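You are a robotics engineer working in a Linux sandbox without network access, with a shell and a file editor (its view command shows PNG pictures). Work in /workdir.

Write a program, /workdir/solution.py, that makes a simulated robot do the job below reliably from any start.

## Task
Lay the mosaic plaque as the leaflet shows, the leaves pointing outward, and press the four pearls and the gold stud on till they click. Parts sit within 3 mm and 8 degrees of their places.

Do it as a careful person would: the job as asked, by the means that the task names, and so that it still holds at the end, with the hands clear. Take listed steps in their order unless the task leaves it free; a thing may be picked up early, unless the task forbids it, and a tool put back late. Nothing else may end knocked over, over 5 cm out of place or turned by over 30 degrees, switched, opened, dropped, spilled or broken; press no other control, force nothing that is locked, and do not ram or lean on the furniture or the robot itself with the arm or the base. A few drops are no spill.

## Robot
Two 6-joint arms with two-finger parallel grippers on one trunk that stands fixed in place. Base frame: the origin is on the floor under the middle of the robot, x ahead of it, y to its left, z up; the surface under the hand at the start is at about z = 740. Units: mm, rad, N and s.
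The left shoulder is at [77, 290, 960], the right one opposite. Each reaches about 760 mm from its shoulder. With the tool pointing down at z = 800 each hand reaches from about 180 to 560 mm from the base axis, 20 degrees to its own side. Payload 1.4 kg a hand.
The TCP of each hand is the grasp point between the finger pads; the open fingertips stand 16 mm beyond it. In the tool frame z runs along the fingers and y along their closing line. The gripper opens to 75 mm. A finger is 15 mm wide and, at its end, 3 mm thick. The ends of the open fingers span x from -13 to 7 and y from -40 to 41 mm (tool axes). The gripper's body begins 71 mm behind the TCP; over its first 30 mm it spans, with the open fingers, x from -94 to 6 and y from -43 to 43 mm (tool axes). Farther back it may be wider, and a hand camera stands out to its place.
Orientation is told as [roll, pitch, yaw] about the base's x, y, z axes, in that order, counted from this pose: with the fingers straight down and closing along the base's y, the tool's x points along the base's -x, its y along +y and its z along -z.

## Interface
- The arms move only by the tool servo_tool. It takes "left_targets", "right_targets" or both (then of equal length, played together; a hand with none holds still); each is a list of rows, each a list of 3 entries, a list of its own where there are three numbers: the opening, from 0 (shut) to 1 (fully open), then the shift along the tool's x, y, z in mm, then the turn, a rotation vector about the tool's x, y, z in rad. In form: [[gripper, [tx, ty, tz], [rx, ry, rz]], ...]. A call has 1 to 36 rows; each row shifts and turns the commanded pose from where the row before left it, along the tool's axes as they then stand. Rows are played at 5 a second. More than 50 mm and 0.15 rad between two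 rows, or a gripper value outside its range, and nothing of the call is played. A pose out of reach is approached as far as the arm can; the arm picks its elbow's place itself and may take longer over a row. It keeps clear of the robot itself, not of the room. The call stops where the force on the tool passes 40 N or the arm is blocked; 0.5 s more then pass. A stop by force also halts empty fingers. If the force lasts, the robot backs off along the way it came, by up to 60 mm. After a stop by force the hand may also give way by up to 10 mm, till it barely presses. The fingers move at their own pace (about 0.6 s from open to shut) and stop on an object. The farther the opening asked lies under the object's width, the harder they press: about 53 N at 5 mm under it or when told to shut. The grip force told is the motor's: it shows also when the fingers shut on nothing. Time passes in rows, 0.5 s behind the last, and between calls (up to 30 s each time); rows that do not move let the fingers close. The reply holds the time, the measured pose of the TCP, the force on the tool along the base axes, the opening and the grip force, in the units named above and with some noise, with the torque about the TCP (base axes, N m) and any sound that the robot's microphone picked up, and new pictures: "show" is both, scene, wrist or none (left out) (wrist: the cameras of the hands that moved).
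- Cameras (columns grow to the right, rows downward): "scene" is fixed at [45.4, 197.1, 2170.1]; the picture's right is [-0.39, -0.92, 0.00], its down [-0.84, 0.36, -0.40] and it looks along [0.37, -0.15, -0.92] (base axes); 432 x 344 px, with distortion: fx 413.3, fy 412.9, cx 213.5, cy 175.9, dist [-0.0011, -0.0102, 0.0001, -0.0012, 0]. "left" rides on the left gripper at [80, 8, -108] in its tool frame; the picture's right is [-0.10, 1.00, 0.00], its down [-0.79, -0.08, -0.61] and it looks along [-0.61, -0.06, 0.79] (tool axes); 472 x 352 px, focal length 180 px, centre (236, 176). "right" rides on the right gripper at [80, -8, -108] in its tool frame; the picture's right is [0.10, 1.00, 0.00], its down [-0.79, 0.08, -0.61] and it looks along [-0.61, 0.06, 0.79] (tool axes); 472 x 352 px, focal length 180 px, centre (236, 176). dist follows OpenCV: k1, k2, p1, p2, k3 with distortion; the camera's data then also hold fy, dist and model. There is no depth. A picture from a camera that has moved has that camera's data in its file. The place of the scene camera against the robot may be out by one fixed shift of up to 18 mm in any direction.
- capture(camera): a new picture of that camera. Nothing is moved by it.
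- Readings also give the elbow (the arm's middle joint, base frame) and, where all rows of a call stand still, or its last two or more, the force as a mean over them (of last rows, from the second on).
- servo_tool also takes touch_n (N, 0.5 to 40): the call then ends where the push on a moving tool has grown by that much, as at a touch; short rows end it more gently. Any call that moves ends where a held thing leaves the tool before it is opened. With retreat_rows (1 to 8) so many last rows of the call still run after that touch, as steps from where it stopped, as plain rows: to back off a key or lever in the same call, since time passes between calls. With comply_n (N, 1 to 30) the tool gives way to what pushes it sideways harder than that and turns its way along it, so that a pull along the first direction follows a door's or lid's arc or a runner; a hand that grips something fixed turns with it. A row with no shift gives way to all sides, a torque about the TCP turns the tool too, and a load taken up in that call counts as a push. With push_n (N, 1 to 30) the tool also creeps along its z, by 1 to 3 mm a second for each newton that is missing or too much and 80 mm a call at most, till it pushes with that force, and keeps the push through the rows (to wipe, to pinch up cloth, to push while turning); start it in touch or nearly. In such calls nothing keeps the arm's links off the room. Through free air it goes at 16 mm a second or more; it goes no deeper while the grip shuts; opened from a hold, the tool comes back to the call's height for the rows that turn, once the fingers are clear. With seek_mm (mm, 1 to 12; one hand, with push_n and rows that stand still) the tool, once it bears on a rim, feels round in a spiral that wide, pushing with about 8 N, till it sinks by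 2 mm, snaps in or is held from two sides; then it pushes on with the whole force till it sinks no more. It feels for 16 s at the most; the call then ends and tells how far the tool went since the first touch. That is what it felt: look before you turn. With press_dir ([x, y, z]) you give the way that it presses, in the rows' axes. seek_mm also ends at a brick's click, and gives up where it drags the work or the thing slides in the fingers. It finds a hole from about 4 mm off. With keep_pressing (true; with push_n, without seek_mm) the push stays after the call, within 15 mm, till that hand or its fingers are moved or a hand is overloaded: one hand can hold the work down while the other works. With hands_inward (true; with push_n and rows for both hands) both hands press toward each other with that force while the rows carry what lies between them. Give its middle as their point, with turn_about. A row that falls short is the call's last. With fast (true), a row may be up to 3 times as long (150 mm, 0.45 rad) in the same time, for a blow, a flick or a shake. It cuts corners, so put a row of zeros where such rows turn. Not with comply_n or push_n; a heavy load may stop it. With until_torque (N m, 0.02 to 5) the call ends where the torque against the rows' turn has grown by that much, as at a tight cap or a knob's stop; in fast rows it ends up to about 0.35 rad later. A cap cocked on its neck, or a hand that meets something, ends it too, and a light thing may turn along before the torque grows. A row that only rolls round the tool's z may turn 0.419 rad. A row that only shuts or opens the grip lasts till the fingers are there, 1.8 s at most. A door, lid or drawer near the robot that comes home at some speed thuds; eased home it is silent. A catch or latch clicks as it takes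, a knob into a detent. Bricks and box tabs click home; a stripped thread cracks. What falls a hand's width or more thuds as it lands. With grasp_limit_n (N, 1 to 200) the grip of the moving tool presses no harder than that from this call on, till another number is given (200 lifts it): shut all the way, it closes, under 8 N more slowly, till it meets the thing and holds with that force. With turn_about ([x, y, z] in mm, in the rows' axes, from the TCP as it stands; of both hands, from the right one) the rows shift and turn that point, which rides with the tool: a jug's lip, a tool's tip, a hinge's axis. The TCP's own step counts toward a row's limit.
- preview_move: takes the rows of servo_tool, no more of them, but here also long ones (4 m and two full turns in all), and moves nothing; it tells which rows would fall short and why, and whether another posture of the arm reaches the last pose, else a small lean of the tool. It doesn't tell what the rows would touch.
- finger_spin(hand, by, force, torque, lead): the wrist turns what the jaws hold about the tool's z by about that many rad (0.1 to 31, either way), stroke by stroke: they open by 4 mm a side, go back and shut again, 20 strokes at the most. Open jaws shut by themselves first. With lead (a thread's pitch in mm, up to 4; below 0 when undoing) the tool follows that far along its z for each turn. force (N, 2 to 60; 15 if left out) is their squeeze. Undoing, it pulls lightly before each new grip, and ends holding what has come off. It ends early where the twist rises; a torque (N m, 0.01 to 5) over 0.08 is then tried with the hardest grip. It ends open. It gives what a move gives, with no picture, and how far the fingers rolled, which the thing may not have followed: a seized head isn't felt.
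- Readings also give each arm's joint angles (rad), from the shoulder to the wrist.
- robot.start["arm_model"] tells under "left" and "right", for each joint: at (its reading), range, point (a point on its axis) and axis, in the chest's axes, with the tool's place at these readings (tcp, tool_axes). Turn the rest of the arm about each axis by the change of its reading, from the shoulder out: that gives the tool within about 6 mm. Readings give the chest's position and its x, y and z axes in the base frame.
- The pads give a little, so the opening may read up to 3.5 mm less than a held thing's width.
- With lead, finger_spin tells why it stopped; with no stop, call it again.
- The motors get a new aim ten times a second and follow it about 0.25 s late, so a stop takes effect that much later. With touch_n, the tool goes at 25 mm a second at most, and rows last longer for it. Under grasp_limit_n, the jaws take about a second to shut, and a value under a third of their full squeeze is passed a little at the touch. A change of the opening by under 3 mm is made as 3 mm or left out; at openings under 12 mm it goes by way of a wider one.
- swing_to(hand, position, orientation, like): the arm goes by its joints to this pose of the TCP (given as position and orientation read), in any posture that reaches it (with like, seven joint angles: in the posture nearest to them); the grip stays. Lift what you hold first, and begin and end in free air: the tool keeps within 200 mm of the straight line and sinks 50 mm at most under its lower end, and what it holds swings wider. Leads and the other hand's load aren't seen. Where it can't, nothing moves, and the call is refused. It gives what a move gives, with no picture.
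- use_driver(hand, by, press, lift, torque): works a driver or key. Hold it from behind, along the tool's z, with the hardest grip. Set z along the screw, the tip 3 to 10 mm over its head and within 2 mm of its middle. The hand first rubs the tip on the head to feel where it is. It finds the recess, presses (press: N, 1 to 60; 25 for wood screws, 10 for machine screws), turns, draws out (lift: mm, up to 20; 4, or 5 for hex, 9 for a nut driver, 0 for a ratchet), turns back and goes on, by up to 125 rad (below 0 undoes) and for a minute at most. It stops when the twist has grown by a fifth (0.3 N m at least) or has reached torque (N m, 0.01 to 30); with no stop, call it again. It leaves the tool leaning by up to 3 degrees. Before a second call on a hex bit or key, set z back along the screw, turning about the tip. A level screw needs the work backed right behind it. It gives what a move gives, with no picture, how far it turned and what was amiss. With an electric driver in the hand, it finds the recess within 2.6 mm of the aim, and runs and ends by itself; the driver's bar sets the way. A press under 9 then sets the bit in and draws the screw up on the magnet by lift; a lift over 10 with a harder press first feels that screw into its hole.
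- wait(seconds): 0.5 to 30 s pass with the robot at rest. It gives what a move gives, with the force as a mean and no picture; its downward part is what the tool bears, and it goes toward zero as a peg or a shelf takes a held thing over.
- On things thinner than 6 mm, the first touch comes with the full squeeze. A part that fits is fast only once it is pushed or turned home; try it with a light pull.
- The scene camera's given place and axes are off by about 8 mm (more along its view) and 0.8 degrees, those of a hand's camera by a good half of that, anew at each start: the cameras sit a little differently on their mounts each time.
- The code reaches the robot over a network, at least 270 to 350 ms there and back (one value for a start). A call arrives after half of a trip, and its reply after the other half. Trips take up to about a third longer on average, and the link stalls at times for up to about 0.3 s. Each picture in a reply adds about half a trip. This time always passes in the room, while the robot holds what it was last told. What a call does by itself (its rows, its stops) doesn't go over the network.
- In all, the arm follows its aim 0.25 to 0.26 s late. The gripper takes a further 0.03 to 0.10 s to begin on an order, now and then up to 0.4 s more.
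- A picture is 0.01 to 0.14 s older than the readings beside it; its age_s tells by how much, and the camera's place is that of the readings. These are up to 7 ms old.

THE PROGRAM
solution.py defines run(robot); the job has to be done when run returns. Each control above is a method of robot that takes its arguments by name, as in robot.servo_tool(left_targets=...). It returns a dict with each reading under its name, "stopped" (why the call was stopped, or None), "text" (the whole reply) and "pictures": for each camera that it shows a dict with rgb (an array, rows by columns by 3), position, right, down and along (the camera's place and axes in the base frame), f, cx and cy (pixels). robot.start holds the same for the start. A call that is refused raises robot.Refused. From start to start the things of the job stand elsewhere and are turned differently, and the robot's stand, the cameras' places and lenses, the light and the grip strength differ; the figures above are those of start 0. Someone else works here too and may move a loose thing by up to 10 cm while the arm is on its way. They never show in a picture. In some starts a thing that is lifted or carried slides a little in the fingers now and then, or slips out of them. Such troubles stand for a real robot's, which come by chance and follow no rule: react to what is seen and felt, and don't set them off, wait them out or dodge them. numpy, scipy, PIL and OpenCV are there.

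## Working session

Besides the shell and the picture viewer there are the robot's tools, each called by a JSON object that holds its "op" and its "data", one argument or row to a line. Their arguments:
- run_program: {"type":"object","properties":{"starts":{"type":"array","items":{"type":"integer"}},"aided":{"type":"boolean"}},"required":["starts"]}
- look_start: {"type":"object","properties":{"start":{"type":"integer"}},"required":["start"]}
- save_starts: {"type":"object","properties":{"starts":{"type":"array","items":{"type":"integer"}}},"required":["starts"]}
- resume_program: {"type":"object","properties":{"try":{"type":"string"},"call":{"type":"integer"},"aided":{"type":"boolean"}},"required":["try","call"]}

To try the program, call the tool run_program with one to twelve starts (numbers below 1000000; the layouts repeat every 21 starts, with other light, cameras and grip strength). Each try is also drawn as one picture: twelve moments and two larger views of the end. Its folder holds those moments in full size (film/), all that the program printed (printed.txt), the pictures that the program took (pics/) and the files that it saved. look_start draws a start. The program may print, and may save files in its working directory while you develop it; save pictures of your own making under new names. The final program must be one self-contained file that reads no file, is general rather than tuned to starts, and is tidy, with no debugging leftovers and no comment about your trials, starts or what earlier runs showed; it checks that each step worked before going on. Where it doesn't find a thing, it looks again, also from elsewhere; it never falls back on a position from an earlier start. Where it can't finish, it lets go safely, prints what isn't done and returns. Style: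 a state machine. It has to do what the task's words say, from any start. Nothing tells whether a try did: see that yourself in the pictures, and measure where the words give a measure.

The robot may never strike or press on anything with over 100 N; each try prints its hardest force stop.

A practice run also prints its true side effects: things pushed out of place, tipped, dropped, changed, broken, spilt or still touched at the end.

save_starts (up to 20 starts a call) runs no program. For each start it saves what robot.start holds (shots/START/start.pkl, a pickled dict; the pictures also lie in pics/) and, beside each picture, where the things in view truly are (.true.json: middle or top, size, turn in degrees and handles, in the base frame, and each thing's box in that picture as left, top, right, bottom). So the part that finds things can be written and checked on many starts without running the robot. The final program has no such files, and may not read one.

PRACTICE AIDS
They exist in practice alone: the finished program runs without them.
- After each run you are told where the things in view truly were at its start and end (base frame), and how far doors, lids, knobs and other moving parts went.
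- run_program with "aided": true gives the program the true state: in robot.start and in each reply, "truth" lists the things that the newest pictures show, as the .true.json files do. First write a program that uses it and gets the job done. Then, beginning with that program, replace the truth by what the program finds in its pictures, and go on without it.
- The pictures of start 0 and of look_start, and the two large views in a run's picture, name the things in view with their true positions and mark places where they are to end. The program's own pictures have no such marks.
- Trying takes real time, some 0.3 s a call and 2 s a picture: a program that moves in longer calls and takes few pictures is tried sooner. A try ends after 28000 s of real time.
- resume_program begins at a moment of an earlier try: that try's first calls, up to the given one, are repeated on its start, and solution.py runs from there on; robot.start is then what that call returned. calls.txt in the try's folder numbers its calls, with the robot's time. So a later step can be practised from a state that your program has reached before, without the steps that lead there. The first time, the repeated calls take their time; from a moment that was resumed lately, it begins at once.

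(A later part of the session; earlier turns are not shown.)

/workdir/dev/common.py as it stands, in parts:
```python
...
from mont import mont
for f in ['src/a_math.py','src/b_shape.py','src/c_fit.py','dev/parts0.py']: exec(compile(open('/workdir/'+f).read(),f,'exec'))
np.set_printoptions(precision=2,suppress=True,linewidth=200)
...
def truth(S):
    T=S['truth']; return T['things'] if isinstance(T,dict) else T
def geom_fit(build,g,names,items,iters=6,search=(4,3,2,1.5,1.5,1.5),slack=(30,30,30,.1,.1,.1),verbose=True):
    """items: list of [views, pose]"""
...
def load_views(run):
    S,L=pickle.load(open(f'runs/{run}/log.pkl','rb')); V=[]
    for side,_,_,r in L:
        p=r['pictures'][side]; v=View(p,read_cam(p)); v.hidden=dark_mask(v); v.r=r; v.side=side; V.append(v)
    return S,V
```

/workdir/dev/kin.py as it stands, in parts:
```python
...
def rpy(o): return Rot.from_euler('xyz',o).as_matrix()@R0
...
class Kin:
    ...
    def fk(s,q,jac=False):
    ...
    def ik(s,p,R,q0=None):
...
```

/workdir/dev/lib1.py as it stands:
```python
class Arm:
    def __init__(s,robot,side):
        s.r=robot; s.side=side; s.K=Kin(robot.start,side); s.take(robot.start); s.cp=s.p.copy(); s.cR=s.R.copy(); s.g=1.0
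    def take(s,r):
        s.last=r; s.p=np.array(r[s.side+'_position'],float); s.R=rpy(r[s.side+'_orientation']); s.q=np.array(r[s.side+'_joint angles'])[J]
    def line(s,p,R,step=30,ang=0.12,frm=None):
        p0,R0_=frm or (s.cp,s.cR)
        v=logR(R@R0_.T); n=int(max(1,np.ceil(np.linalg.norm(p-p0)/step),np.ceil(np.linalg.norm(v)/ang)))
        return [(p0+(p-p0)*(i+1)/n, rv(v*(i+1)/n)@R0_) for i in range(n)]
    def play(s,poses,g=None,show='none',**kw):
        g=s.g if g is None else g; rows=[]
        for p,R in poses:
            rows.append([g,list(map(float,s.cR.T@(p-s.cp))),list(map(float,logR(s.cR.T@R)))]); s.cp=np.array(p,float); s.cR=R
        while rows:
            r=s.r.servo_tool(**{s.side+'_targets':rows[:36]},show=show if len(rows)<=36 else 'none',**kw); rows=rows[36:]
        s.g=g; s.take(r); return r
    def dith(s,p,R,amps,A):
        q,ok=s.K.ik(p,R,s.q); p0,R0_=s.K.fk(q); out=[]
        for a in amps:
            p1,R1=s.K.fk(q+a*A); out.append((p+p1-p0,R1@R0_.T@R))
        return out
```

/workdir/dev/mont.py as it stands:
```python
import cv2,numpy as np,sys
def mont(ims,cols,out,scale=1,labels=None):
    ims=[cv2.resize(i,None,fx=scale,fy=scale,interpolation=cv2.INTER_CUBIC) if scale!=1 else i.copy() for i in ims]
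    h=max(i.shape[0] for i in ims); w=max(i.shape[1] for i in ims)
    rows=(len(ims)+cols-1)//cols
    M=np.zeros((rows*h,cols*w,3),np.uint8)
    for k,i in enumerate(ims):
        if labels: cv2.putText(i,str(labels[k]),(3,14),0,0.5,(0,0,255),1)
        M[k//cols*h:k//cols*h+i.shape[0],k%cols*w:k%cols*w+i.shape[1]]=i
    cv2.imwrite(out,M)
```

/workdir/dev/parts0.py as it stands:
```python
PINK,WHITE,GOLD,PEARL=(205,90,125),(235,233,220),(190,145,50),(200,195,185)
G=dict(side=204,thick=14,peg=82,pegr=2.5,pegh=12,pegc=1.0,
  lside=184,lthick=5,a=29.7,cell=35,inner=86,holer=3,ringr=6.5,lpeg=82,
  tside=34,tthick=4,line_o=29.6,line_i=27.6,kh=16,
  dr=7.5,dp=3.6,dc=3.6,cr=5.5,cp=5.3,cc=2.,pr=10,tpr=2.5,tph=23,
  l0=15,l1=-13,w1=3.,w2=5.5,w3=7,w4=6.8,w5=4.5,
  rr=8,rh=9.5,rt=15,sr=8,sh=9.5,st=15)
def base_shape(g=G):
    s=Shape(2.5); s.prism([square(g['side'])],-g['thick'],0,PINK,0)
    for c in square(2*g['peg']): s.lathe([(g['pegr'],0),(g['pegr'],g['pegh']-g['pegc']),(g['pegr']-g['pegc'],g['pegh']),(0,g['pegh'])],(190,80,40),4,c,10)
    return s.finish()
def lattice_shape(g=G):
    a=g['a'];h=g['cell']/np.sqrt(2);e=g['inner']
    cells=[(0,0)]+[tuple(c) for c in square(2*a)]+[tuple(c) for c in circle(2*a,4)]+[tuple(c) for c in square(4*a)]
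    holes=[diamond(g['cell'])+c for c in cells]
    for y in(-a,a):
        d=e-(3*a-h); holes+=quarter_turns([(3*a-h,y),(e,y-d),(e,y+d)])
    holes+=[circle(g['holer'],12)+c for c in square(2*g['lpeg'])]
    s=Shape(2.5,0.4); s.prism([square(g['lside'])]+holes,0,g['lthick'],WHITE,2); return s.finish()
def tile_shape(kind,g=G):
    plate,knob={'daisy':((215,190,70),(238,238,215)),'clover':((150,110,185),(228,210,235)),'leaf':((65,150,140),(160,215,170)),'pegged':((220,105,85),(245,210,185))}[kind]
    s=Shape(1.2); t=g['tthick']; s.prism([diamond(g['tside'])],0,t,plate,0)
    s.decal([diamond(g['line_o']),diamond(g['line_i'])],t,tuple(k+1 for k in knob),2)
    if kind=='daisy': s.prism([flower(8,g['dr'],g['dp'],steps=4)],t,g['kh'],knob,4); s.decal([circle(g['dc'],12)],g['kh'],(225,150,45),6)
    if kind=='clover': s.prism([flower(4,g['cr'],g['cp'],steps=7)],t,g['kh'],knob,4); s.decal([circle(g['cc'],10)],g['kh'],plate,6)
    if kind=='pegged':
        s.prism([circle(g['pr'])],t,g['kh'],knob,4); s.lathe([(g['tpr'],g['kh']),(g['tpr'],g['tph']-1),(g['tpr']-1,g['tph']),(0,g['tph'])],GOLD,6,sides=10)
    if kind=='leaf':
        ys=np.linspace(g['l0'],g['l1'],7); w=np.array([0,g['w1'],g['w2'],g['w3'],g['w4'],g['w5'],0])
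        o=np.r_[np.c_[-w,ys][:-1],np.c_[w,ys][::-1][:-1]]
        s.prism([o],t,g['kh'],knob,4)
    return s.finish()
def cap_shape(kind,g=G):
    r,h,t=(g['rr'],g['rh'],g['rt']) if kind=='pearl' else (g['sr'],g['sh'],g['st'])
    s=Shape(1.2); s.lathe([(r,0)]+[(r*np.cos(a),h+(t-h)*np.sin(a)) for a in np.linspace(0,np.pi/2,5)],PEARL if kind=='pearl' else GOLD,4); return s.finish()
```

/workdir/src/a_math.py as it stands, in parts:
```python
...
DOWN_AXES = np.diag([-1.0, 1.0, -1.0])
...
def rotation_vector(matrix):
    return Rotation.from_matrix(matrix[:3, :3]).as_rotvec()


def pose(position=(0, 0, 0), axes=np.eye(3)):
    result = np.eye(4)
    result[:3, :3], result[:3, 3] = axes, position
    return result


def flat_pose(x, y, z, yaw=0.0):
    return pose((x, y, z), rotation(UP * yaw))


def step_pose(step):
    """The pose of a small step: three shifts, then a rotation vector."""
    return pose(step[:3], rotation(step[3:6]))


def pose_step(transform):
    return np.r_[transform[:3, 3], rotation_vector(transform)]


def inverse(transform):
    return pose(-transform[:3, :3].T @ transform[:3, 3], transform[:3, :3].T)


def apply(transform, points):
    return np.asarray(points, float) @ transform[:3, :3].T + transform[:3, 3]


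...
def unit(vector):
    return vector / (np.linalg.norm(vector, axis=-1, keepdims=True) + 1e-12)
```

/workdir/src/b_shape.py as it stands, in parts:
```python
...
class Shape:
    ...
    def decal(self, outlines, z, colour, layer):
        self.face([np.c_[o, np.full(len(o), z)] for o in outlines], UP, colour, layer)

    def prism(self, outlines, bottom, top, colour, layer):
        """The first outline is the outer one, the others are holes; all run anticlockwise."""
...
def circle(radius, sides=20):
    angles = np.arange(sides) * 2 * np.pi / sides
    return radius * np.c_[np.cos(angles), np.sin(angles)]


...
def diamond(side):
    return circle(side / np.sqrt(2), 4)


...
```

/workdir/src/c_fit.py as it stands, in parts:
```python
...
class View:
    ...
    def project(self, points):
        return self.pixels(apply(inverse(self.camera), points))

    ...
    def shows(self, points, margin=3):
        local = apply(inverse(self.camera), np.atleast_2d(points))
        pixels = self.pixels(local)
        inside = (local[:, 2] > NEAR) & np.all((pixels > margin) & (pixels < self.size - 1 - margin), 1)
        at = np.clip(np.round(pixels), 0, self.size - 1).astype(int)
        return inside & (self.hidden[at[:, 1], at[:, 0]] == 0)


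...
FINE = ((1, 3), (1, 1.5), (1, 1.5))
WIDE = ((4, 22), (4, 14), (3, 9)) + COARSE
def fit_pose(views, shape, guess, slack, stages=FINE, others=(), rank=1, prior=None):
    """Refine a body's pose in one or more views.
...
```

```bash
cd /workdir && cat > dev/t4.py <<'EOF'
from common import *
G.update(cell=34.85,inner=85.9,holer=3,pegr=2.35,pegh=12.5,side=203,thick=14.4)
out={}
for run in ['006_start0','006_start4','006_start15']:
    S,V=load_views(run); T=truth(S); b=[t for t in T if t['name']=='plaque base'][0]; l=[t for t in T if 'lattice' in t['name']][0]
    B=flat_pose(*b['centre'][:2],757,np.radians(b['yaw'])); LT=flat_pose(*l['centre'][:2],760,np.radians(l['yaw']))
    bs=base_shape(G); ls=lattice_shape(G); rec=[]
    for i,v in enumerate(V[:38]):
        sh,P=(bs,B) if i>13 else (ls,LT)
        f=fit_pose([v],sh,P,[30,30,30,.1,.1,.1],WIDE)
        if f.score<0.75: continue
        cam=P@inverse(f.pose)@v.camera
        tool=pose(v.r[v.side+'_position'],Rotation.from_euler('xyz',v.r[v.side+'_orientation']).as_matrix()@DOWN_AXES)
        mount=inverse(tool)@v.camera; tt=cam@inverse(mount)
        q=np.array(v.r[v.side+'_joint angles'])[[0,1,3,4,5,6]]
        rec.append(dict(i=i,side=v.side,q=q,tool=tool,read=v.camera,obj='base' if i>13 else 'lat',P=P,rel=inverse(v.camera)@f.pose,info=f.information))
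        if run=='006_start0' and i%2==0 or i%6==0: print(i,v.side[0],'%.2f'%f.score,q,'|',(tt[:3,3]-tool[:3,3]).round(1),np.degrees(rotation_vector(tt@inverse(tool))).round(1),'tool',np.degrees(rotation_vector(inverse(tool)@tt)).round(1))
    out[run]=(S['arm_model'],rec); print(pose_step(mount))
pickle.dump(out,open('dev/cal.pkl','wb'))
EOF
python3 dev/t4.py
```

```text
2 l 0.99 [0.17 0.66 1.24 1.02 1.9  0.95] | [10.2 -2.5 -0.9] [-3.3 -5.4  4.4] tool [ 4.  -1.2 -6.5]
4 l 0.91 [0.06 0.79 1.31 0.62 1.86 0.56] | [ 7.9 -2.5  2.4] [-3.6 -5.3  3.9] tool [ 3.3 -2.5 -6.3]
6 l 0.88 [ 0.02  1.11  0.71  1.04  1.45 -0.4 ] | [-3.7 -6.3 -2.3] [-2.7 -3.4  4.6] tool [-0.4 -4.2 -4.7]
8 l 0.93 [ 0.04  0.46  1.9   0.46  1.54 -0.09] | [ 2.1 -7.8  0.1] [-3.  -3.9  4.5] tool [ 0.8 -4.3 -5. ]
14 l 0.84 [ 0.17  0.37  1.64  0.84  1.02 -1.06] | [-10.3  -7.4   1.5] [-2.4 -1.4  3.9] tool [-2.8 -2.6 -2.7]
16 l 0.91 [0.6  0.3  1.81 0.57 1.74 0.31] | [ -1.4 -17.4   2.5] [-5.3 -2.2  4. ] tool [ 2.2 -3.5 -5.7]
18 l 0.92 [0.68 0.22 1.85 0.58 1.78 0.37] | [ -2.5 -18.6   2.8] [-5.7 -2.   3.7] tool [ 2.5 -3.3 -5.8]
20 l 0.88 [ 0.38  0.58  1.4   0.93  1.25 -0.93] | [-10.3  -9.5  -1.3] [-2.7 -1.6  4.5] tool [-2.6 -3.  -3.8]
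22 l 0.88 [0.49 0.94 0.54 1.43 1.58 0.05] | [-2.6 -9.9 -5. ] [-4.6 -1.8  4.3] tool [ 2.3 -3.5 -5. ]
24 l 0.93 [ 0.56  0.72  1.45  0.58  1.51 -0.14] | [ -6.5 -15.4   0.2] [-4.5 -1.8  4.3] tool [ 0.4 -4.3 -4.8]
26 l 0.89 [ 0.19  0.64  1.22  1.17  0.98 -1.36] | [-11.9  -5.2  -1.2] [-1.7 -1.3  4.1] tool [-3.4 -1.7 -2.7]
28 r 0.93 [ 0.55  1.04  0.52  1.44  1.2  -1.18] | [ 3.3 -1.2 -3.3] [ 1.  -0.6  0.4] tool [ 0.6 -0.8 -0.7]
30 r 0.94 [ 0.67  0.97  0.77  1.09  1.53 -0.13] | [ 0.3 -4.1 -3.9] [ 1.  -0.   0.8] tool [-0.8 -0.7 -0.6]
32 r 0.96 [0.85 0.52 1.58 0.61 1.94 0.67] | [-3.6 -4.1 -4.2] [0.6 0.2 1. ] tool [-1.   0.2 -0.5]
34 r 0.95 [0.82 0.52 1.69 0.37 1.83 0.38] | [-2.8 -4.2 -3.6] [0.4 0.1 1.1] tool [-0.9 -0.1 -0.7]
36 r 0.91 [ 0.58  0.6   1.19  1.07  1.43 -0.45] | [ 0.3 -3.8 -2.6] [ 0.9 -0.5  0.6] tool [-0.2 -1.  -0.6]
[  79.97   -7.84 -107.7    -0.53   -0.48    1.41]
0 l 0.89 [-0.06  0.85  1.31  0.4   1.61  0.05] | [ 6.7 -5.7 -1. ] [ 1.9  1.1 -2.1] tool [-0.6  0.8  2.9]
6 l 0.89 [-0.08  1.14  0.63  1.09  1.45 -0.4 ] | [ 5.3 -8.  -2.9] [ 1.4  0.6 -2.6] tool [-0.3  1.   2.8]
12 l 0.84 [-0.15  0.73  1.55  0.64  1.75  0.66] | [ 7.4  0.1 -2.3] [ 0.7  1.1 -2.8] tool [-0.5  0.3  3. ]
18 l 0.87 [ 0.5   0.98  0.98  0.95  1.49 -0.3 ] | [ 3.4 -7.4 -4.2] [ 2.2 -0.6 -2.3] tool [-1.3  1.2  2.7]
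24 l 0.91 [ 0.47  1.12  0.71  1.21  1.5  -0.62] | [ 1.8 -6.8 -4.4] [ 1.9 -0.2 -2.4] tool [-0.8  1.6  2.5]
30 r 0.92 [ 0.59  0.91  1.    0.81  1.29 -0.55] | [-3.7 -2.2 -4.3] [-0.   1.6 -2. ] tool [-0.3  0.6  2.5]
36 r 0.91 [0.76 1.02 0.9  0.72 1.78 0.36] | [ 1.1 -0.7 -6.2] [ 0.4  1.  -1.7] tool [0.2 0.8 1.8]
[  80.15   -7.85 -107.57   -0.53   -0.48    1.42]
0 l 0.78 [0.14 0.66 1.63 0.26 1.6  0.04] | [ 2.9 -1.8 -7.1] [1.5 1.9 0. ] tool [-1.2  2.   0.7]
6 l 0.98 [0.29 0.47 1.54 0.92 1.91 0.97] | [ 2.6  4.2 -5. ] [ 2.   1.1 -0.6] tool [-1.8 -0.5  1.4]
12 l 0.79 [ 0.28  0.5   1.95  0.54  1.44 -0.73] | [ 0.5  1.1 -5.2] [ 2.4  1.5 -0.6] tool [0.2 2.8 0.5]
18 l 0.96 [ 0.62  0.99  0.88  1.15  1.33 -1.1 ] | [-0.4  1.7 -7.6] [ 3.3  0.8 -0.1] tool [ 1.3  3.1 -0.2]
24 l 0.88 [0.76 0.3  1.76 0.59 1.77 0.36] | [ 6.1  4.2 -8.3] [2.6 0.3 0.4] tool [-2.2  1.2  0.8]
30 r 0.93 [0.97 0.63 1.25 1.17 2.17 1.4 ] | [ -2.1   2.6 -10.7] [-0.3  1.   2.4] tool [-0.8  0.8 -2.4]
36 r 0.96 [0.79 0.37 1.8  0.55 1.95 0.69] | [-0.8  3.1 -6.6] [-0.5  0.2  3. ] tool [-1.1  0.2 -2.8]
[  80.2    -7.49 -107.51   -0.53   -0.48    1.42]
```

```bash
cd /workdir && cat > dev/t5.py <<'EOF'
from common import *
from kin import Kin
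D=pickle.load(open('dev/cal.pkl','rb'))
def torques(K,q):
    p,R,Jm,P,A=K.fk(q,True)
    coms=[(1,1.3,(P[1]+P[2])/2),(2,1.2,P[2]*0.4+P[3]*0.6),(3,0.45,(P[3]+P[4])/2+ (P[4]-P[3])*.3),(4,0.4,P[5]),(5,0.6,p+R@np.array([-40,0,-95.]))]
    return np.array([sum(m*9.81e-3*np.cross(c-P[j],[0,0,-1])@A[j] for k,m,c in coms if k>=j) for j in range(6)])
def fit(run,use,verbose=False):
    am,rec=D[run]; K={s:Kin({'arm_model':am},s) for s in('left','right')}
    for r in rec:
        if 'tau' not in r:
            k=K[r['side']]; r['q']=k.ik(r['tool'][:3,3],r['tool'][:3,:3],r['q'])[0] if 0 else r['q']; r['tau']=torques(k,r['q']); r['fk']=pose(*k.fk(r['q'])); r['mount']=inverse(r['tool'])@r['read']
            w,U=np.linalg.eigh(np.linalg.inv(np.linalg.inv(r['info']+1e-6*np.eye(6))+np.diag([.1,.1,.1,5e-4,5e-4,5e-4])**2)); r['W']=(U*np.sqrt(w.clip(0))).T
    blocks={'off':[.05]*6,'flex':[1e-9,.003,.003,.02,.02,.02],'play':[1e-9,1e-9,1e-9,.01,.01,.01],'mount':[4]*3+[.008]*3,'root':[3]*3+[.01]*3,'gain':[.02]*6,'sin':[.01]*6,'cos':[.01]*6}
    sig=np.concatenate([blocks[u] for u in use]*2+[[.4,.4,3,.007,.4,.4,.3,.007]])
    n=6*len(use)
    def res(x,raw=False):
        x=x*sig; out=[]
        for r in rec:
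            a=x[:n] if r['side']=='left' else x[n:2*n]; P=dict(zip(use,a.reshape(-1,6))); z=np.zeros(6)
            dq=P['off']+P.get('flex',z)*r['tau']+P.get('play',z)*np.tanh(r['tau']/0.03)+P.get('gain',z)*(r['q']-[0,.7,1.2,1,1.57,0])+P.get('sin',z)*np.sin(2*r['q'])+P.get('cos',z)*np.cos(2*r['q'])
            root=pose((60,300 if r['side']=='left' else -300,920))
            cam=root@step_pose(P.get('root',z))@inverse(root)@pose(*K[r['side']].fk(r['q']+dq))@inverse(r['fk'])@r['tool']@r['mount']@step_pose(P.get('mount',z))
            o=x[2*n:2*n+4] if r['obj']=='base' else x[2*n+4:]
            e=pose_step(inverse(cam@r['rel'])@r['P']@flat_pose(*o))
            out.append(e if raw else r['W']@e)
        return np.array(out) if raw else np.r_[np.concatenate(out),x/sig]
    s=least_squares(res,np.zeros(len(sig)),loss='soft_l1',f_scale=3,max_nfev=15); e=res(s.x,True); x=s.x*sig
    sd=np.array([r['side']=='left' for r in rec])
    print(run,use,'cost %.0f'%s.cost,'L',e[sd,:3].std(0),np.degrees(e[sd,3:].std(0)),'R',e[~sd,:3].std(0),np.degrees(e[~sd,3:].std(0)),'z %.1f'%x[2*n+2])
    if verbose:
        for k,u in enumerate(use): print('   ',u,x[6*k:6*k+6]*([1,1,1,1e3,1e3,1e3] if u in('mount','root') else 1e3),x[n+6*k:n+6*k+6]*([1,1,1,1e3,1e3,1e3] if u in('mount','root') else 1e3))
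for run in D:
    fit(run,['off','mount']); fit(run,['off','mount','flex']); fit(run,['off','mount','flex','play'],True); fit(run,['off','mount','flex','play','root']); fit(run,['off','mount','flex','play','gain','sin','cos'])
print(np.array([r['tau'] for r in D[run][1]])[::5])
EOF
python3 dev/t5.py
```

```text
006_start0 ['off', 'mount'] cost 5398 L [3.79 2.5  2.65] [0.34 0.7  0.12] R [0.58 0.37 0.6 ] [0.12 0.16 0.14] z 1.4
006_start0 ['off', 'mount', 'flex'] cost 2884 L [2.27 1.89 0.69] [0.47 0.29 0.14] R [0.57 0.26 0.4 ] [0.13 0.16 0.11] z 1.8
006_start0 ['off', 'mount', 'flex', 'play'] cost 3704 L [3.3  1.94 0.97] [0.45 0.32 0.1 ] R [0.55 0.34 0.44] [0.11 0.18 0.11] z 1.1
    off [  -7.9  -103.74   68.16  -64.09  -24.64   81.47] [ -3.35 -18.24  12.21 -19.24 -17.68 -16.5 ]
    mount [-8.42 -6.9   4.79 -0.74  0.02  2.57] [-2.12 -1.87 -2.14 -0.3  -2.73 -1.18]
    flex [ -0.     4.48  -0.22 -15.66   4.55   0.  ] [-0.    1.14  0.55  4.19  7.92 -0.01]
    play [ 0.    0.    0.   -2.56  2.13  0.03] [ 0.    0.    0.   -0.77  1.45 -0.06]
006_start0 ['off', 'mount', 'flex', 'play', 'root'] cost 994 L [0.76 0.87 0.39] [0.2 0.2 0.1] R [0.48 0.25 0.29] [0.1  0.15 0.08] z 0.8
006_start0 ['off', 'mount', 'flex', 'play', 'gain', 'sin', 'cos'] cost 1394 L [0.66 1.05 0.74] [0.47 0.37 0.28] R [0.62 0.28 0.31] [0.12 0.18 0.09] z 0.3
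006_start4 ['off', 'mount'] cost 2010 L [1.61 0.93 0.29] [0.2  0.44 0.17] R [0.36 0.44 0.65] [0.11 0.13 0.17] z 0.8
006_start4 ['off', 'mount', 'flex'] cost 1560 L [1.26 0.75 0.19] [0.2  0.43 0.16] R [0.32 0.43 0.54] [0.11 0.16 0.17] z 0.9
006_start4 ['off', 'mount', 'flex', 'play'] cost 1527 L [1.3  0.88 0.22] [0.22 0.43 0.15] R [0.29 0.44 0.57] [0.1  0.15 0.15] z 0.9
    off [  8.57   6.09 -13.36   2.7   19.95 -39.32] [-12.07   7.68  -2.09  11.13  -8.1   30.68]
    mount [-3.55  4.68  7.65  2.56 -2.74  1.51] [ 4.27  1.08  1.45 -6.59 -1.89 -3.21]
    flex [ -0.    -0.01   1.3    9.67 -11.13  -0.01] [-0.    0.08  0.42  0.95  1.72 -0.01]
    play [ 0.    0.    0.    0.11  5.7  -0.05] [-0.   -0.    0.    0.45  1.39 -0.05]
006_start4 ['off', 'mount', 'flex', 'play', 'root'] cost 367 L [0.44 0.3  0.2 ] [0.17 0.23 0.12] R [0.24 0.43 0.32] [0.09 0.11 0.1 ] z 0.8
006_start4 ['off', 'mount', 'flex', 'play', 'gain', 'sin', 'cos'] cost 686 L [0.45 0.36 0.19] [0.2  0.41 0.15] R [0.22 0.34 0.59] [0.11 0.16 0.11] z 1.0
006_start15 ['off', 'mount'] cost 1540 L [1.02 0.79 0.73] [0.23 0.24 0.06] R [0.48 0.43 1.04] [0.34 0.13 0.11] z 1.7
006_start15 ['off', 'mount', 'flex'] cost 1066 L [0.89 0.65 0.46] [0.22 0.13 0.07] R [0.28 0.39 0.5 ] [0.23 0.24 0.07] z 1.1
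006_start15 ['off', 'mount', 'flex', 'play'] cost 2640 L [1.61 0.99 0.55] [0.21 0.24 0.07] R [0.49 0.36 0.59] [0.27 0.14 0.11] z 1.7
    off [  6.37  32.67 -28.36  26.38  36.55  -0.67] [ -1.56  -6.56  11.39 -22.4  -20.68 -47.66]
    mount [ 0.25  1.32  4.82  4.22 -5.88 -4.64] [ 1.39 -1.94  0.19  1.84 -0.39 -2.67]
    flex [-0.   -0.99  0.96  5.83 -4.04 -0.  ] [-0.    0.59  0.54 -5.66  3.32  0.  ]
    play [ 0.   -0.    0.    1.06 -0.69 -0.04] [ 0.    0.   -0.   -0.9  -0.14  0.02]
006_start15 ['off', 'mount', 'flex', 'play', 'root'] cost 405 L [0.48 0.38 0.26] [0.11 0.1  0.05] R [0.27 0.28 0.33] [0.18 0.11 0.12] z 0.4
006_start15 ['off', 'mount', 'flex', 'play', 'gain', 'sin', 'cos'] cost 953 L [0.61 0.45 0.38] [0.18 0.19 0.16] R [0.46 0.31 0.64] [0.27 0.16 0.12] z 1.7
[[ 0.   10.98  5.72  0.96 -0.01 -0.  ]
 [ 0.   12.39  5.59  0.26 -0.01  0.  ]
 [ 0.    7.6   4.75  0.32 -0.24 -0.  ]
 [ 0.   10.28  5.95  0.63  0.14 -0.  ]
 [ 0.    9.5   5.83  0.55  0.26 -0.  ]
 [ 0.   12.32  5.61  0.24  0.29 -0.  ]
 [ 0.    9.34  5.69  0.85  0.14 -0.  ]
 [ 0.   12.53  5.65  0.35  0.17 -0.  ]]
```

```bash
cd /workdir && python3 - <<'EOF'
s=open('dev/t5.py').read()
s=s.replace("s=least_squares(res,np.zeros(len(sig)),loss='soft_l1',f_scale=3,max_nfev=15)","s=least_squares(res,np.zeros(len(sig)),method='lm',max_nfev=8*len(sig))")
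s=s.replace("'root':[3]*3+[.01]*3","'root':[20]*3+[.03]*3,'len':[2]*6")
s=s.replace("pose(*K[r['side']].fk(r['q']+dq))@","lenpose(K[r['side']],r['q']+dq,P.get('len',z))@")
s=s.replace("def fit(","""def lenpose(K,q,l):
    p,R,Jm,P,A=K.fk(q,True)
    return pose(p+l[0]*unit(P[1]-P[0]-[0,0,40.9])+l[1]*unit(P[2]-P[1])+l[2]*unit(P[3]-P[2])+l[3]*np.cross(A[4],A[3])+l[4]*A[1]+l[5]*A[4],R)
def fit(""")
s=s.replace("1e3] if u in('mount','root') else 1e3","1e3] if u in('mount','root') else 1 if u=='len' else 1e3")
s=s[:s.index("for run in D:")]+"""for run in D:
    fit(run,['off','mount','root'],True); fit(run,['off','mount','root','flex'],True); fit(run,['off','mount','root','len']); fit(run,['off','mount','root','flex','play','len','gain'])
"""
open('dev/t5.py','w').write(s)
EOF
python3 dev/t5.py
```

```text
006_start0 ['off', 'mount', 'root'] cost 901 L [0.56 0.46 0.44] [0.2  0.19 0.11] R [0.41 0.23 0.38] [0.12 0.13 0.1 ] z 1.2
    off [ -5.49  23.14 -17.46 -69.04 -18.68  80.82] [ -4.79  14.41   7.31 -28.22 -23.43 -11.93]
    mount [-6.36 -4.37  8.09  3.6  -2.56 -0.03] [-3.08 -1.97 -1.87  3.06 -0.13  4.13]
    root [-21.66   4.59   4.69  -2.82 -11.55   2.08] [ -4.71  -2.33   3.88  -6.65 -12.36  -1.68]
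006_start0 ['off', 'mount', 'root', 'flex'] cost 767 L [0.56 0.45 0.41] [0.19 0.16 0.11] R [0.39 0.19 0.24] [0.11 0.12 0.07] z 1.0
    off [ -5.77  15.16 -18.93 -68.95 -18.51  79.45] [ -4.98   7.83  -0.73 -27.86 -22.72 -11.05]
    mount [-6.55 -5.73  9.22  2.22 -2.24 -1.94] [-3.25 -5.27  1.51 -1.88  0.91  2.7 ]
    root [-21.51   4.55   5.13  -1.95  -9.85   2.03] [ -4.76  -2.3    4.9   -1.77 -17.14  -1.8 ]
    flex [0.   0.3  0.32 5.75 6.81 0.52] [ 0.    0.55  1.63 11.04 39.28 -0.03]
006_start0 ['off', 'mount', 'root', 'len'] cost 669 L [0.51 0.39 0.33] [0.19 0.15 0.11] R [0.38 0.16 0.33] [0.12 0.14 0.1 ] z 0.8
006_start0 ['off', 'mount', 'root', 'flex', 'play', 'len', 'gain'] cost 397 L [0.43 0.28 0.22] [0.13 0.17 0.1 ] R [0.33 0.12 0.2 ] [0.1  0.14 0.07] z 0.7
006_start4 ['off', 'mount', 'root'] cost 543 L [0.45 0.36 0.26] [0.19 0.25 0.14] R [0.22 0.36 0.15] [0.13 0.08 0.13] z 0.5
    off [  2.17  32.75  -1.97   2.91  19.63 -39.17] [ -1.37 -13.55  -2.74  15.27 -14.62  43.15]
    mount [-3.74  5.77  5.85  6.4  -4.81  2.24] [  4.59   0.43   0.92 -10.62  -2.3   -2.43]
    root [  1.82  -3.38  -1.25  -3.42 -27.71  -0.76] [  4.58  -4.69   2.32 -28.34  12.48  -0.45]
006_start4 ['off', 'mount', 'root', 'flex'] cost 393 L [0.47 0.29 0.18] [0.18 0.23 0.12] R [0.24 0.38 0.14] [0.09 0.08 0.1 ] z 0.5
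    off [  1.52  16.5    0.9    3.92  18.89 -39.63] [ -1.19 -25.32   7.67  18.73 -14.62  42.91]
    mount [-3.98  3.93  7.42  3.41 -4.07  2.79] [  4.68   0.5    1.42 -11.35  -2.24  -2.81]
    root [  3.2   -3.85  -0.52  -3.17 -26.2   -0.56] [  5.45  -4.09  -1.24 -26.11   9.94  -0.43]
    flex [ 0.    0.62  0.72  3.73 20.48  0.07] [ 0.    0.59 -1.83  7.05 12.42 -0.07]
006_start4 ['off', 'mount', 'root', 'len'] cost 466 L [0.46 0.31 0.22] [0.19 0.24 0.13] R [0.22 0.36 0.16] [0.12 0.07 0.13] z 0.6
006_start4 ['off', 'mount', 'root', 'flex', 'play', 'len', 'gain'] cost 313 L [0.44 0.25 0.16] [0.17 0.23 0.12] R [0.22 0.25 0.17] [0.06 0.1  0.07] z 0.7
006_start15 ['off', 'mount', 'root'] cost 827 L [0.46 0.46 0.4 ] [0.15 0.13 0.05] R [0.3  0.3  0.35] [0.15 0.1  0.14] z 0.7
    off [ 9.7  19.59  1.45 28.34 33.14 10.1 ] [ -5.94  18.48   2.66 -25.87 -27.2  -46.91]
    mount [ 0.81  0.22  4.42  2.28 -6.24 -1.45] [ 0.24 -3.39  2.59  5.92  6.25 -1.47]
    root [  7.47  -0.37  -1.14  -1.01 -16.28  -3.48] [ -4.59   0.42   1.42  -5.28 -17.81  -2.15]
006_start15 ['off', 'mount', 'root', 'flex'] cost 568 L [0.46 0.4  0.25] [0.11 0.1  0.06] R [0.22 0.26 0.32] [0.16 0.12 0.1 ] z 0.4
    off [ 8.95  2.06  3.22 28.48 32.81  4.5 ] [ -5.01   0.73  -3.13 -22.28 -25.65 -48.77]
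    mount [ 0.03 -2.24  6.6  -0.93 -2.95 -5.72] [ 0.56 -4.65  3.88  1.53  4.86 -1.13]
    root [  8.5   -1.17   0.05   0.23 -12.85  -3.22] [ -1.91   1.64  -1.14   1.31 -24.4   -1.8 ]
    flex [ 0.    0.61  0.59  8.31 21.06 -0.08] [ 0.    1.18  2.57  6.78 35.57  0.1 ]
006_start15 ['off', 'mount', 'root', 'len'] cost 534 L [0.4  0.39 0.28] [0.14 0.12 0.05] R [0.2  0.19 0.24] [0.14 0.09 0.14] z 0.5
006_start15 ['off', 'mount', 'root', 'flex', 'play', 'len', 'gain'] cost 398 L [0.37 0.33 0.23] [0.11 0.1  0.05] R [0.14 0.15 0.23] [0.13 0.11 0.1 ] z 0.4
```

```bash
cd /workdir
cat > dev/t6.py <<'EOF'
from common import *
out={}
G.update(thick=14.4)
for run in ['006_start0','006_start4','006_start15']:
    S,V=load_views(run); T=[t for t in truth(S) if 'tile' in t['name'] and t['tilt']==0]
    sh={k:tile_shape(k) for k in['daisy','clover','leaf','pegged']}
    tiles=[(t['name'].split()[0],flat_pose(*t['centre'][:2],t['foot_top_z'][0],np.radians(t['yaw']))) for t in T]
    from kin import Kin
    keep=[]; corr=np.eye(4)
    for i,v in list(enumerate(V))[38:]:
        read=v.camera; best=None
        # coarse: shift search by colour saturation
        hsv=cv2.cvtColor(v.rgb.astype(np.uint8),cv2.COLOR_RGB2HSV); m=((hsv[...,0]>50)&(hsv[...,0]<150)&(hsv[...,1]>50)).astype(np.float32); m=cv2.GaussianBlur(m,(0,0),4)
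        C=np.array([P[:3,3]+[0,0,6] for k,P in tiles if k in('leaf','clover')]); C=C[v.shows(C,10)]
        if len(C)<2: continue
        px=v.project(C); sc=[(cv2.remap(m,(px+[a,b])[None].astype(np.float32),None,1).sum(),a,b) for a in range(-20,21,2) for b in range(-20,21,2)]
        _,a,b=max(sc); v.camera=v.camera@step_pose([0,0,0,b/200,-a/200,0])
        for st in [((2,7),(2,5)),((1.5,4),(1,3)),FINE]:
            H=np.diag(1/np.array([20,20,20,.1,.1,.1])**2); g=np.zeros(6); n=0
            for k,P in tiles:
                if not v.shows(P[:3,3],15)[0]: continue
                f=fit_pose([v],sh[k],P,[5,5,5,.02,.02,.06],st)
                if f.score<0.35: continue
                n+=1; A=inverse(P)@v.camera; Ad=np.zeros((6,6)); Ad[:3,:3]=Ad[3:,3:]=A[:3,:3]; Ad[:3,3:]=np.cross(A[:3,3],A[:3,:3].T).T
                I=np.linalg.inv(np.linalg.inv(f.information+np.eye(6)*1e-6)+np.diag([.3,.3,.1,.003,.003,.01])**2)
                H+=Ad.T@I@Ad; g+=Ad.T@I@pose_step(inverse(P)@f.pose)
            v.camera=v.camera@step_pose(-np.linalg.solve(H,g))
        if n>=4: keep.append(v)
    out[run]=(tiles,keep); print(run,len(keep))
pickle.dump(out,open('dev/tiles.pkl','wb'))
ims=[]
for z in (16,4):
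  for kind in sh:
    acc=0;W=0
    for tiles,keep in out.values():
        for k,P in tiles:
            if k!=kind: continue
            for v in keep:
                d=v.camera[:3,3]-P[:3,3]
                if not v.shows(apply(P,np.c_[diamond(36),np.full(4,10)]),5).all() or np.linalg.norm(d)>230 or d[2]/np.linalg.norm(d)<0.7: continue
                f=fit_pose([v],sh[k],P,[1,1,.3,.01,.01,.02])
                xs=np.arange(-26,26,.125)+.0625; X,Y=np.meshgrid(xs,-xs); px=v.project(apply(f.pose,np.c_[X.ravel(),Y.ravel(),np.full(X.size,z)])).reshape(X.shape+(2,)).astype(np.float32)
                w=np.linalg.norm(d)**-4; acc=acc+w*cv2.remap(v.rgb,px,None,cv2.INTER_CUBIC); W+=w
    im=(acc/W).clip(0,255).astype(np.uint8)[:,:,::-1].copy()
    for t in range(-25,26,5):
        for u in range(-25,26,5): cv2.circle(im,(208+t*8,208+u*8),1,(0,0,255),-1)
    ims.append(im)
mont(ims,4,'v/a.png')
EOF
time python3 dev/t6.py
```

```text
006_start0 18
006_start4 25
006_start15 26
real	0m43.018s
user	0m41.109s
sys	0m1.186s
```

View /workdir/v/a.png

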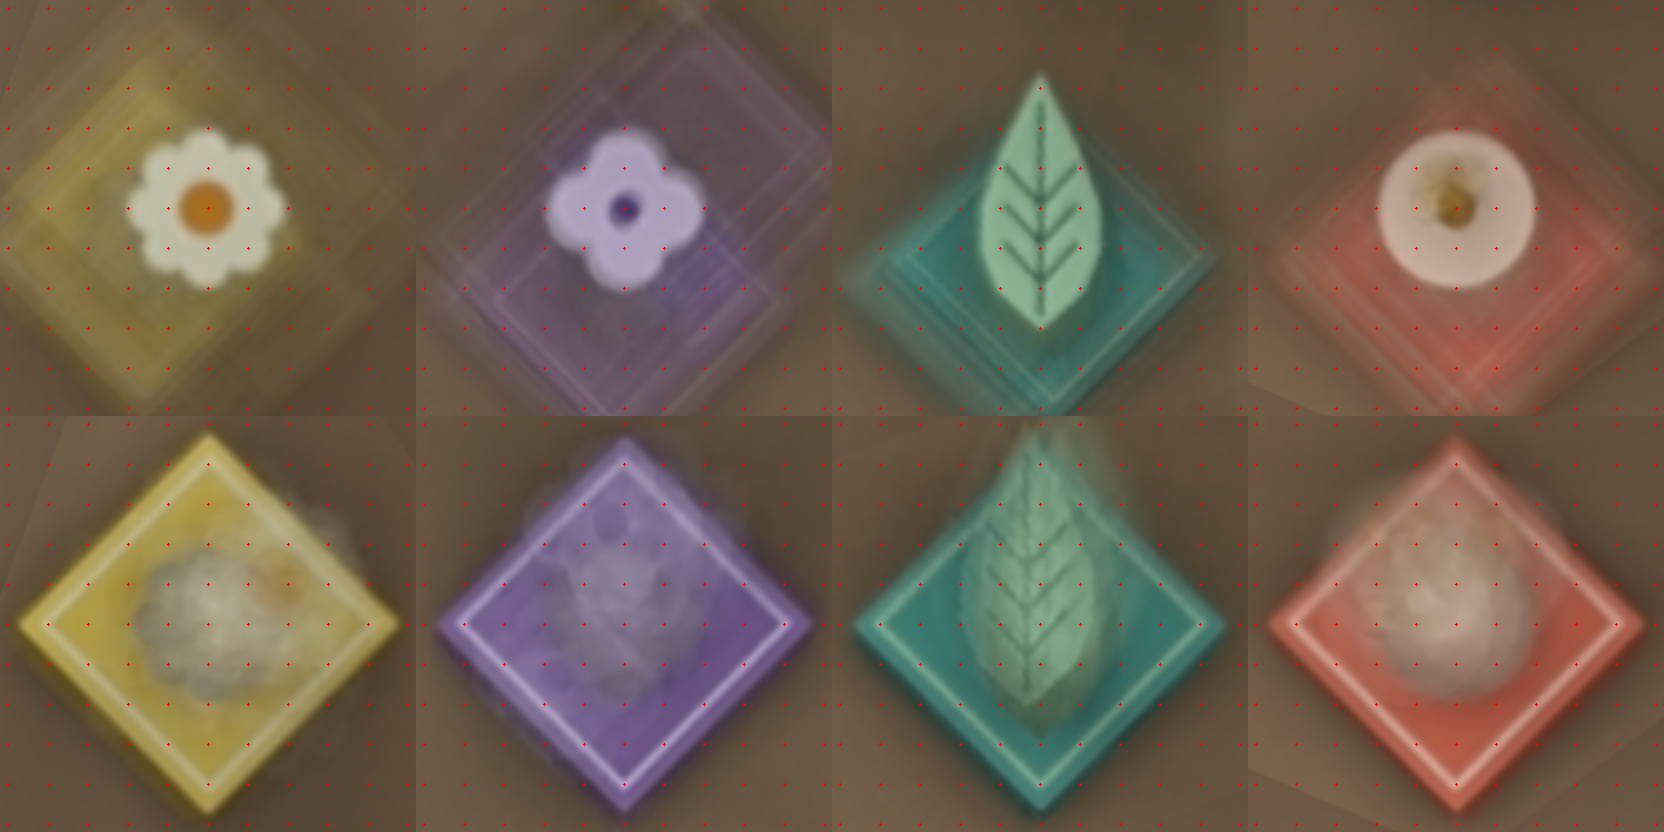

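```bash
cd /workdir && python3 - <<'EOF'
s=open('dev/parts0.py').read()
s=s.replace("""        s.prism([o],t,g['kh'],knob,4)
""","""        s.prism([o],t,g['kh'],knob,4)
        s.decal([[(.35,14),(-.35,14),(-.35,-13.5),(.35,-13.5)]],g['kh'],(90,140,110),6)
        for y in (-9,-4,1): s.decal([[(0,y-.45),(4.6,y+4.2),(4.2,y+4.7),(0,y+.45),(-4.2,y+4.7),(-4.6,y+4.2)]],g['kh'],(90,140,110),6)
""")
s=s.replace("ys=np.linspace(g['l0'],g['l1'],7); w=np.array([0,g['w1'],g['w2'],g['w3'],g['w4'],g['w5'],0])","ys=np.array([g['l0'],12,6,2,-3,-7,-10,-13,g['l1']]); w=np.array([0]+[g['w%d'%k] for k in range(1,8)]+[0])")
s=s.replace("l0=15,l1=-13,w1=3.,w2=5.5,w3=7,w4=6.8,w5=4.5","l0=17.3,l1=-15.3,w1=2.8,w2=5.8,w3=7.3,w4=7.7,w5=7,w6=5.6,w7=2.9")
s=s.replace("dr=7.5,dp=3.6,dc=3.6,cr=5.5,cp=5.3","dr=7,dp=3.2,dc=3.5,cr=5,cp=5").replace("line_o=29.6,line_i=27.6","line_o=30,line_i=28")
s=s.replace("side=204,thick=14,","side=203,thick=14.4,").replace("pegr=2.5,pegh=12","pegr=2.4,pegh=12").replace("cell=35,inner=86,holer=3,","cell=34.85,inner=85.9,holer=3,")
open('dev/parts0.py','w').write(s)
EOF
cat > dev/t7.py <<'EOF'
from common import *
D=pickle.load(open('dev/tiles.pkl','rb'))
for kind,names in [('daisy',['dr','dp','dc']),('clover',['cr','cp','cc']),('pegged',['pr','tpr','tph']),('leaf',['l0','l1']+['w%d'%k for k in range(1,8)])]:
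    items=[]
    for tiles,keep in D.values():
        for k,P in tiles:
            if k!=kind: continue
            vs=[v for v in keep if v.shows(apply(P,np.c_[diamond(36),np.full(4,10)]),5).all() and np.linalg.norm(v.camera[:3,3]-P[:3,3])<190]
            for v in vs[:8]: items.append([[v],P,[2,2,.3,.005,.005,.05]])
    g=dict(G); print(kind,len(items))
    geom_fit(lambda g:tile_shape(kind,g),g,names+['tthick','line_o','line_i','kh'],items,5,(1.5,))
    r=np.array([pose_step(inverse(P0)@it[1]) for it in items for P0 in [min((P for tiles,_ in D.values() for k,P in tiles if k==kind),key=lambda P:np.linalg.norm(P[:3]-it[1][:3]))]]); print(r.mean(0),r.std(0))
EOF
time python3 dev/t7.py
cat > dev/t8.py <<'EOF'
from common import *
S,V=load_views('006_start15')
ims=[]
for i in [14,15,16,17,28,29,30,31]:
    v=V[i]; im=((v.rgb/255)**0.5*255).astype(np.uint8)[:,:,::-1]; print(v.r[v.side+'_finger_gap'])
    if i in(14,16,17,28): ims.append(im[145:300,90:410].copy())
mont(ims,2,'v/a.png',3)
EOF
python3 dev/t8.py
```

```text
daisy 39
score 0.86 {'dr': 6.7, 'dp': 3.37, 'dc': 3.64, 'tthick': 2.99, 'line_o': 31.41, 'line_i': 28.81, 'kh': 14.15}
[ 0.41 -0.16 -0.49  0.   -0.    0.  ] [1.08 0.86 1.25 0.01 0.01 0.  ]
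clover 24
score 0.83 {'cr': 5.05, 'cp': 5.11, 'cc': 2.2, 'tthick': 5.33, 'line_o': 31.06, 'line_i': 28.81, 'kh': 16.41}
[-0.82  0.62 -3.18 -0.   -0.   -0.  ] [1.18 1.18 0.95 0.01 0.01 0.01]
pegged 24
score 0.86 {'pr': 10.2, 'tpr': 2.5, 'tph': 21.85, 'tthick': 3.21, 'line_o': 31.36, 'line_i': 28.97, 'kh': 14.3}
[-0.35  1.99 -2.2  -0.    0.   -0.  ] [1.19 0.82 1.26 0.01 0.   0.  ]
leaf 16
score 0.85 {'l0': 18.14, 'l1': -15.41, 'w1': 3.18, 'w2': 5.71, 'w3': 7.31, 'w4': 7.83, 'w5': 7.18, 'w6': 5.8, 'w7': 2.99, 'tthick': 4.84, 'line_o': 31.16, 'line_i': 28.64, 'kh': 16.21}
[-0.44  1.82 -2.9  -0.01  0.01  0.  ] [0.84 0.69 1.02 0.01 0.01 0.  ]
75.1
44.9
22.9
0.0
75.1
44.9
22.9
0.0
real	0m10.090s
user	0m9.270s
sys	0m0.698s
```

View /workdir/v/a.png

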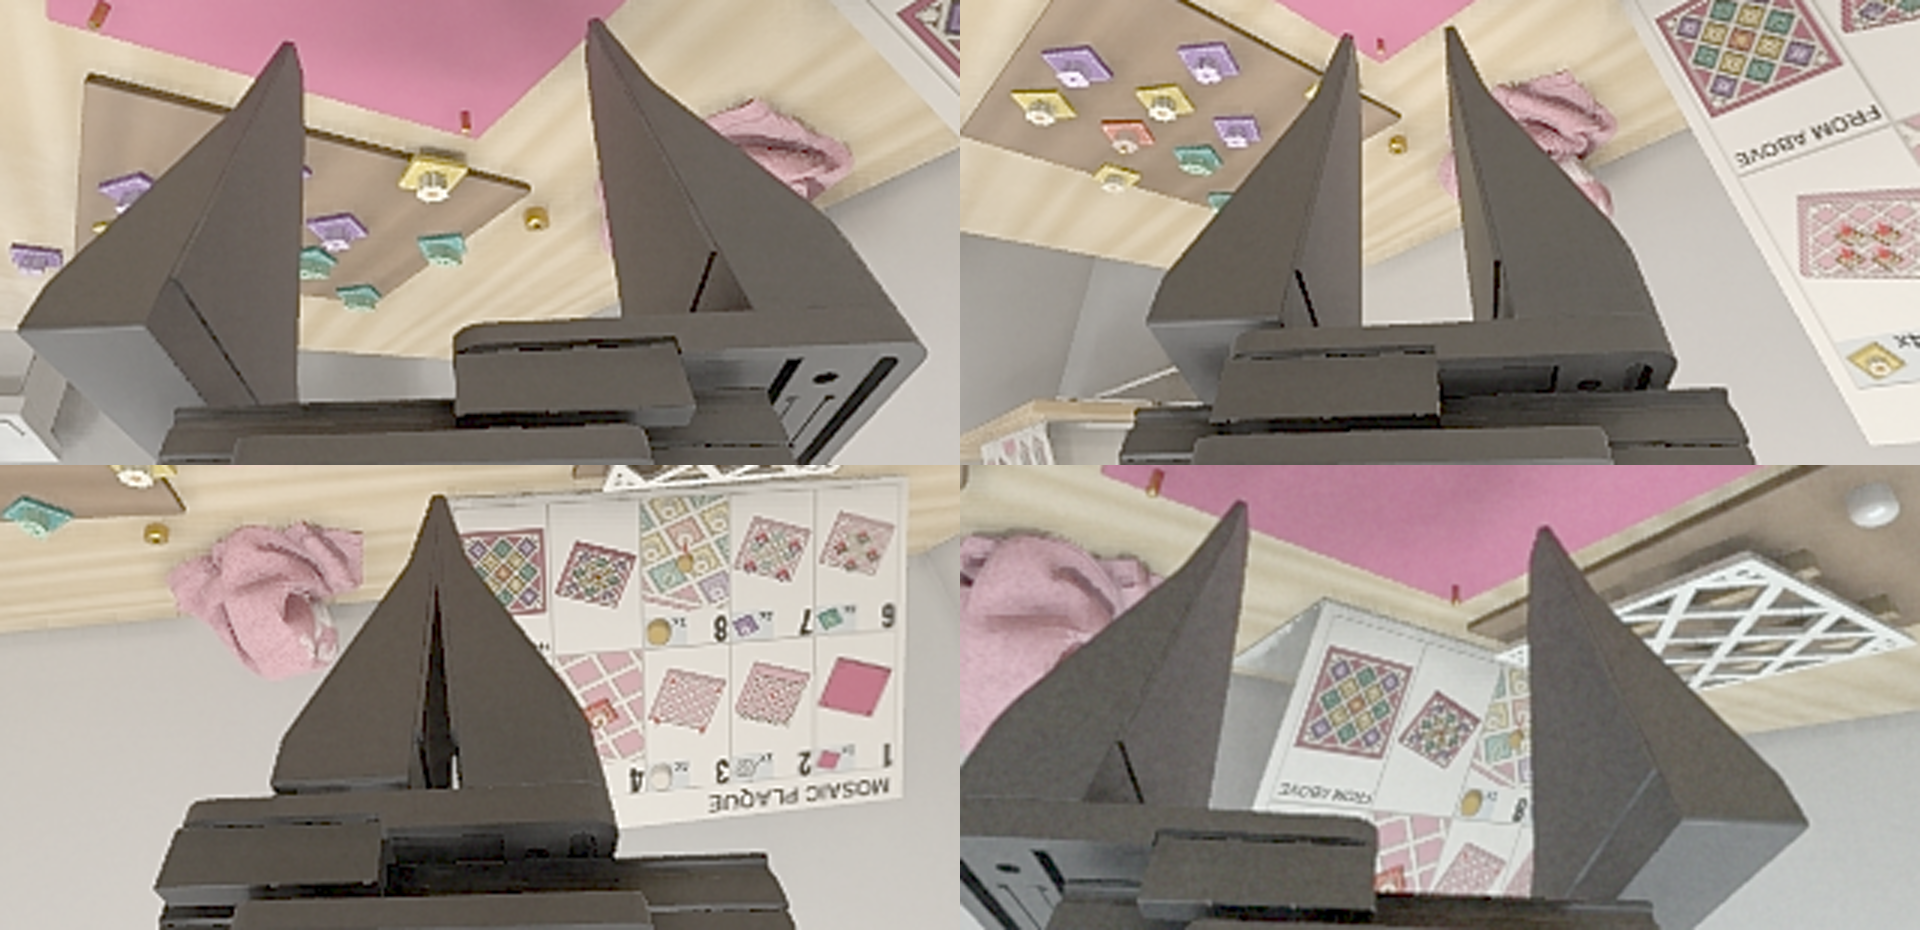

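```bash
cd /workdir; (cat dev/kin.py dev/lib1.py; cat <<'EOF'
def toolR(lean,head): return rpy([0,-np.radians(lean),np.radians(head)])
def run(robot):
    log=[]; L,Rr=Arm(robot,'left'),Arm(robot,'right')
    def go(A,p,R,g=None,show='none'):
        r=A.play(A.line(np.array(p,float),R,45,0.14)+[(np.array(p,float),R)]*2,g=g,show=show)
        if 'reach' in r['text']: print('reach',p)
        return r
    go(L,[300,260,900],toolR(0,0)); go(Rr,[300,-260,900],toolR(0,0))
    for g in [1,.7,.45,.25,0]:
        for A in (L,Rr): log.append(('own',A.side,go(A,A.cp,A.cR,g,'wrist')))
    go(L,[330,60,860],toolR(0,0),0.3)
    for p,lean,head in [([330,-30,900],25,90),([330,-20,890],10,90),([370,-30,900],20,110),([300,-30,900],20,70)]:
        log.append(('other','right',go(Rr,p,toolR(lean,head),1,'wrist')))
    go(Rr,[300,-260,900],toolR(0,0))
    pickle.dump((robot.start,log),open('log.pkl','wb'))
EOF
) > solution.py
```

```text
(no output)
```

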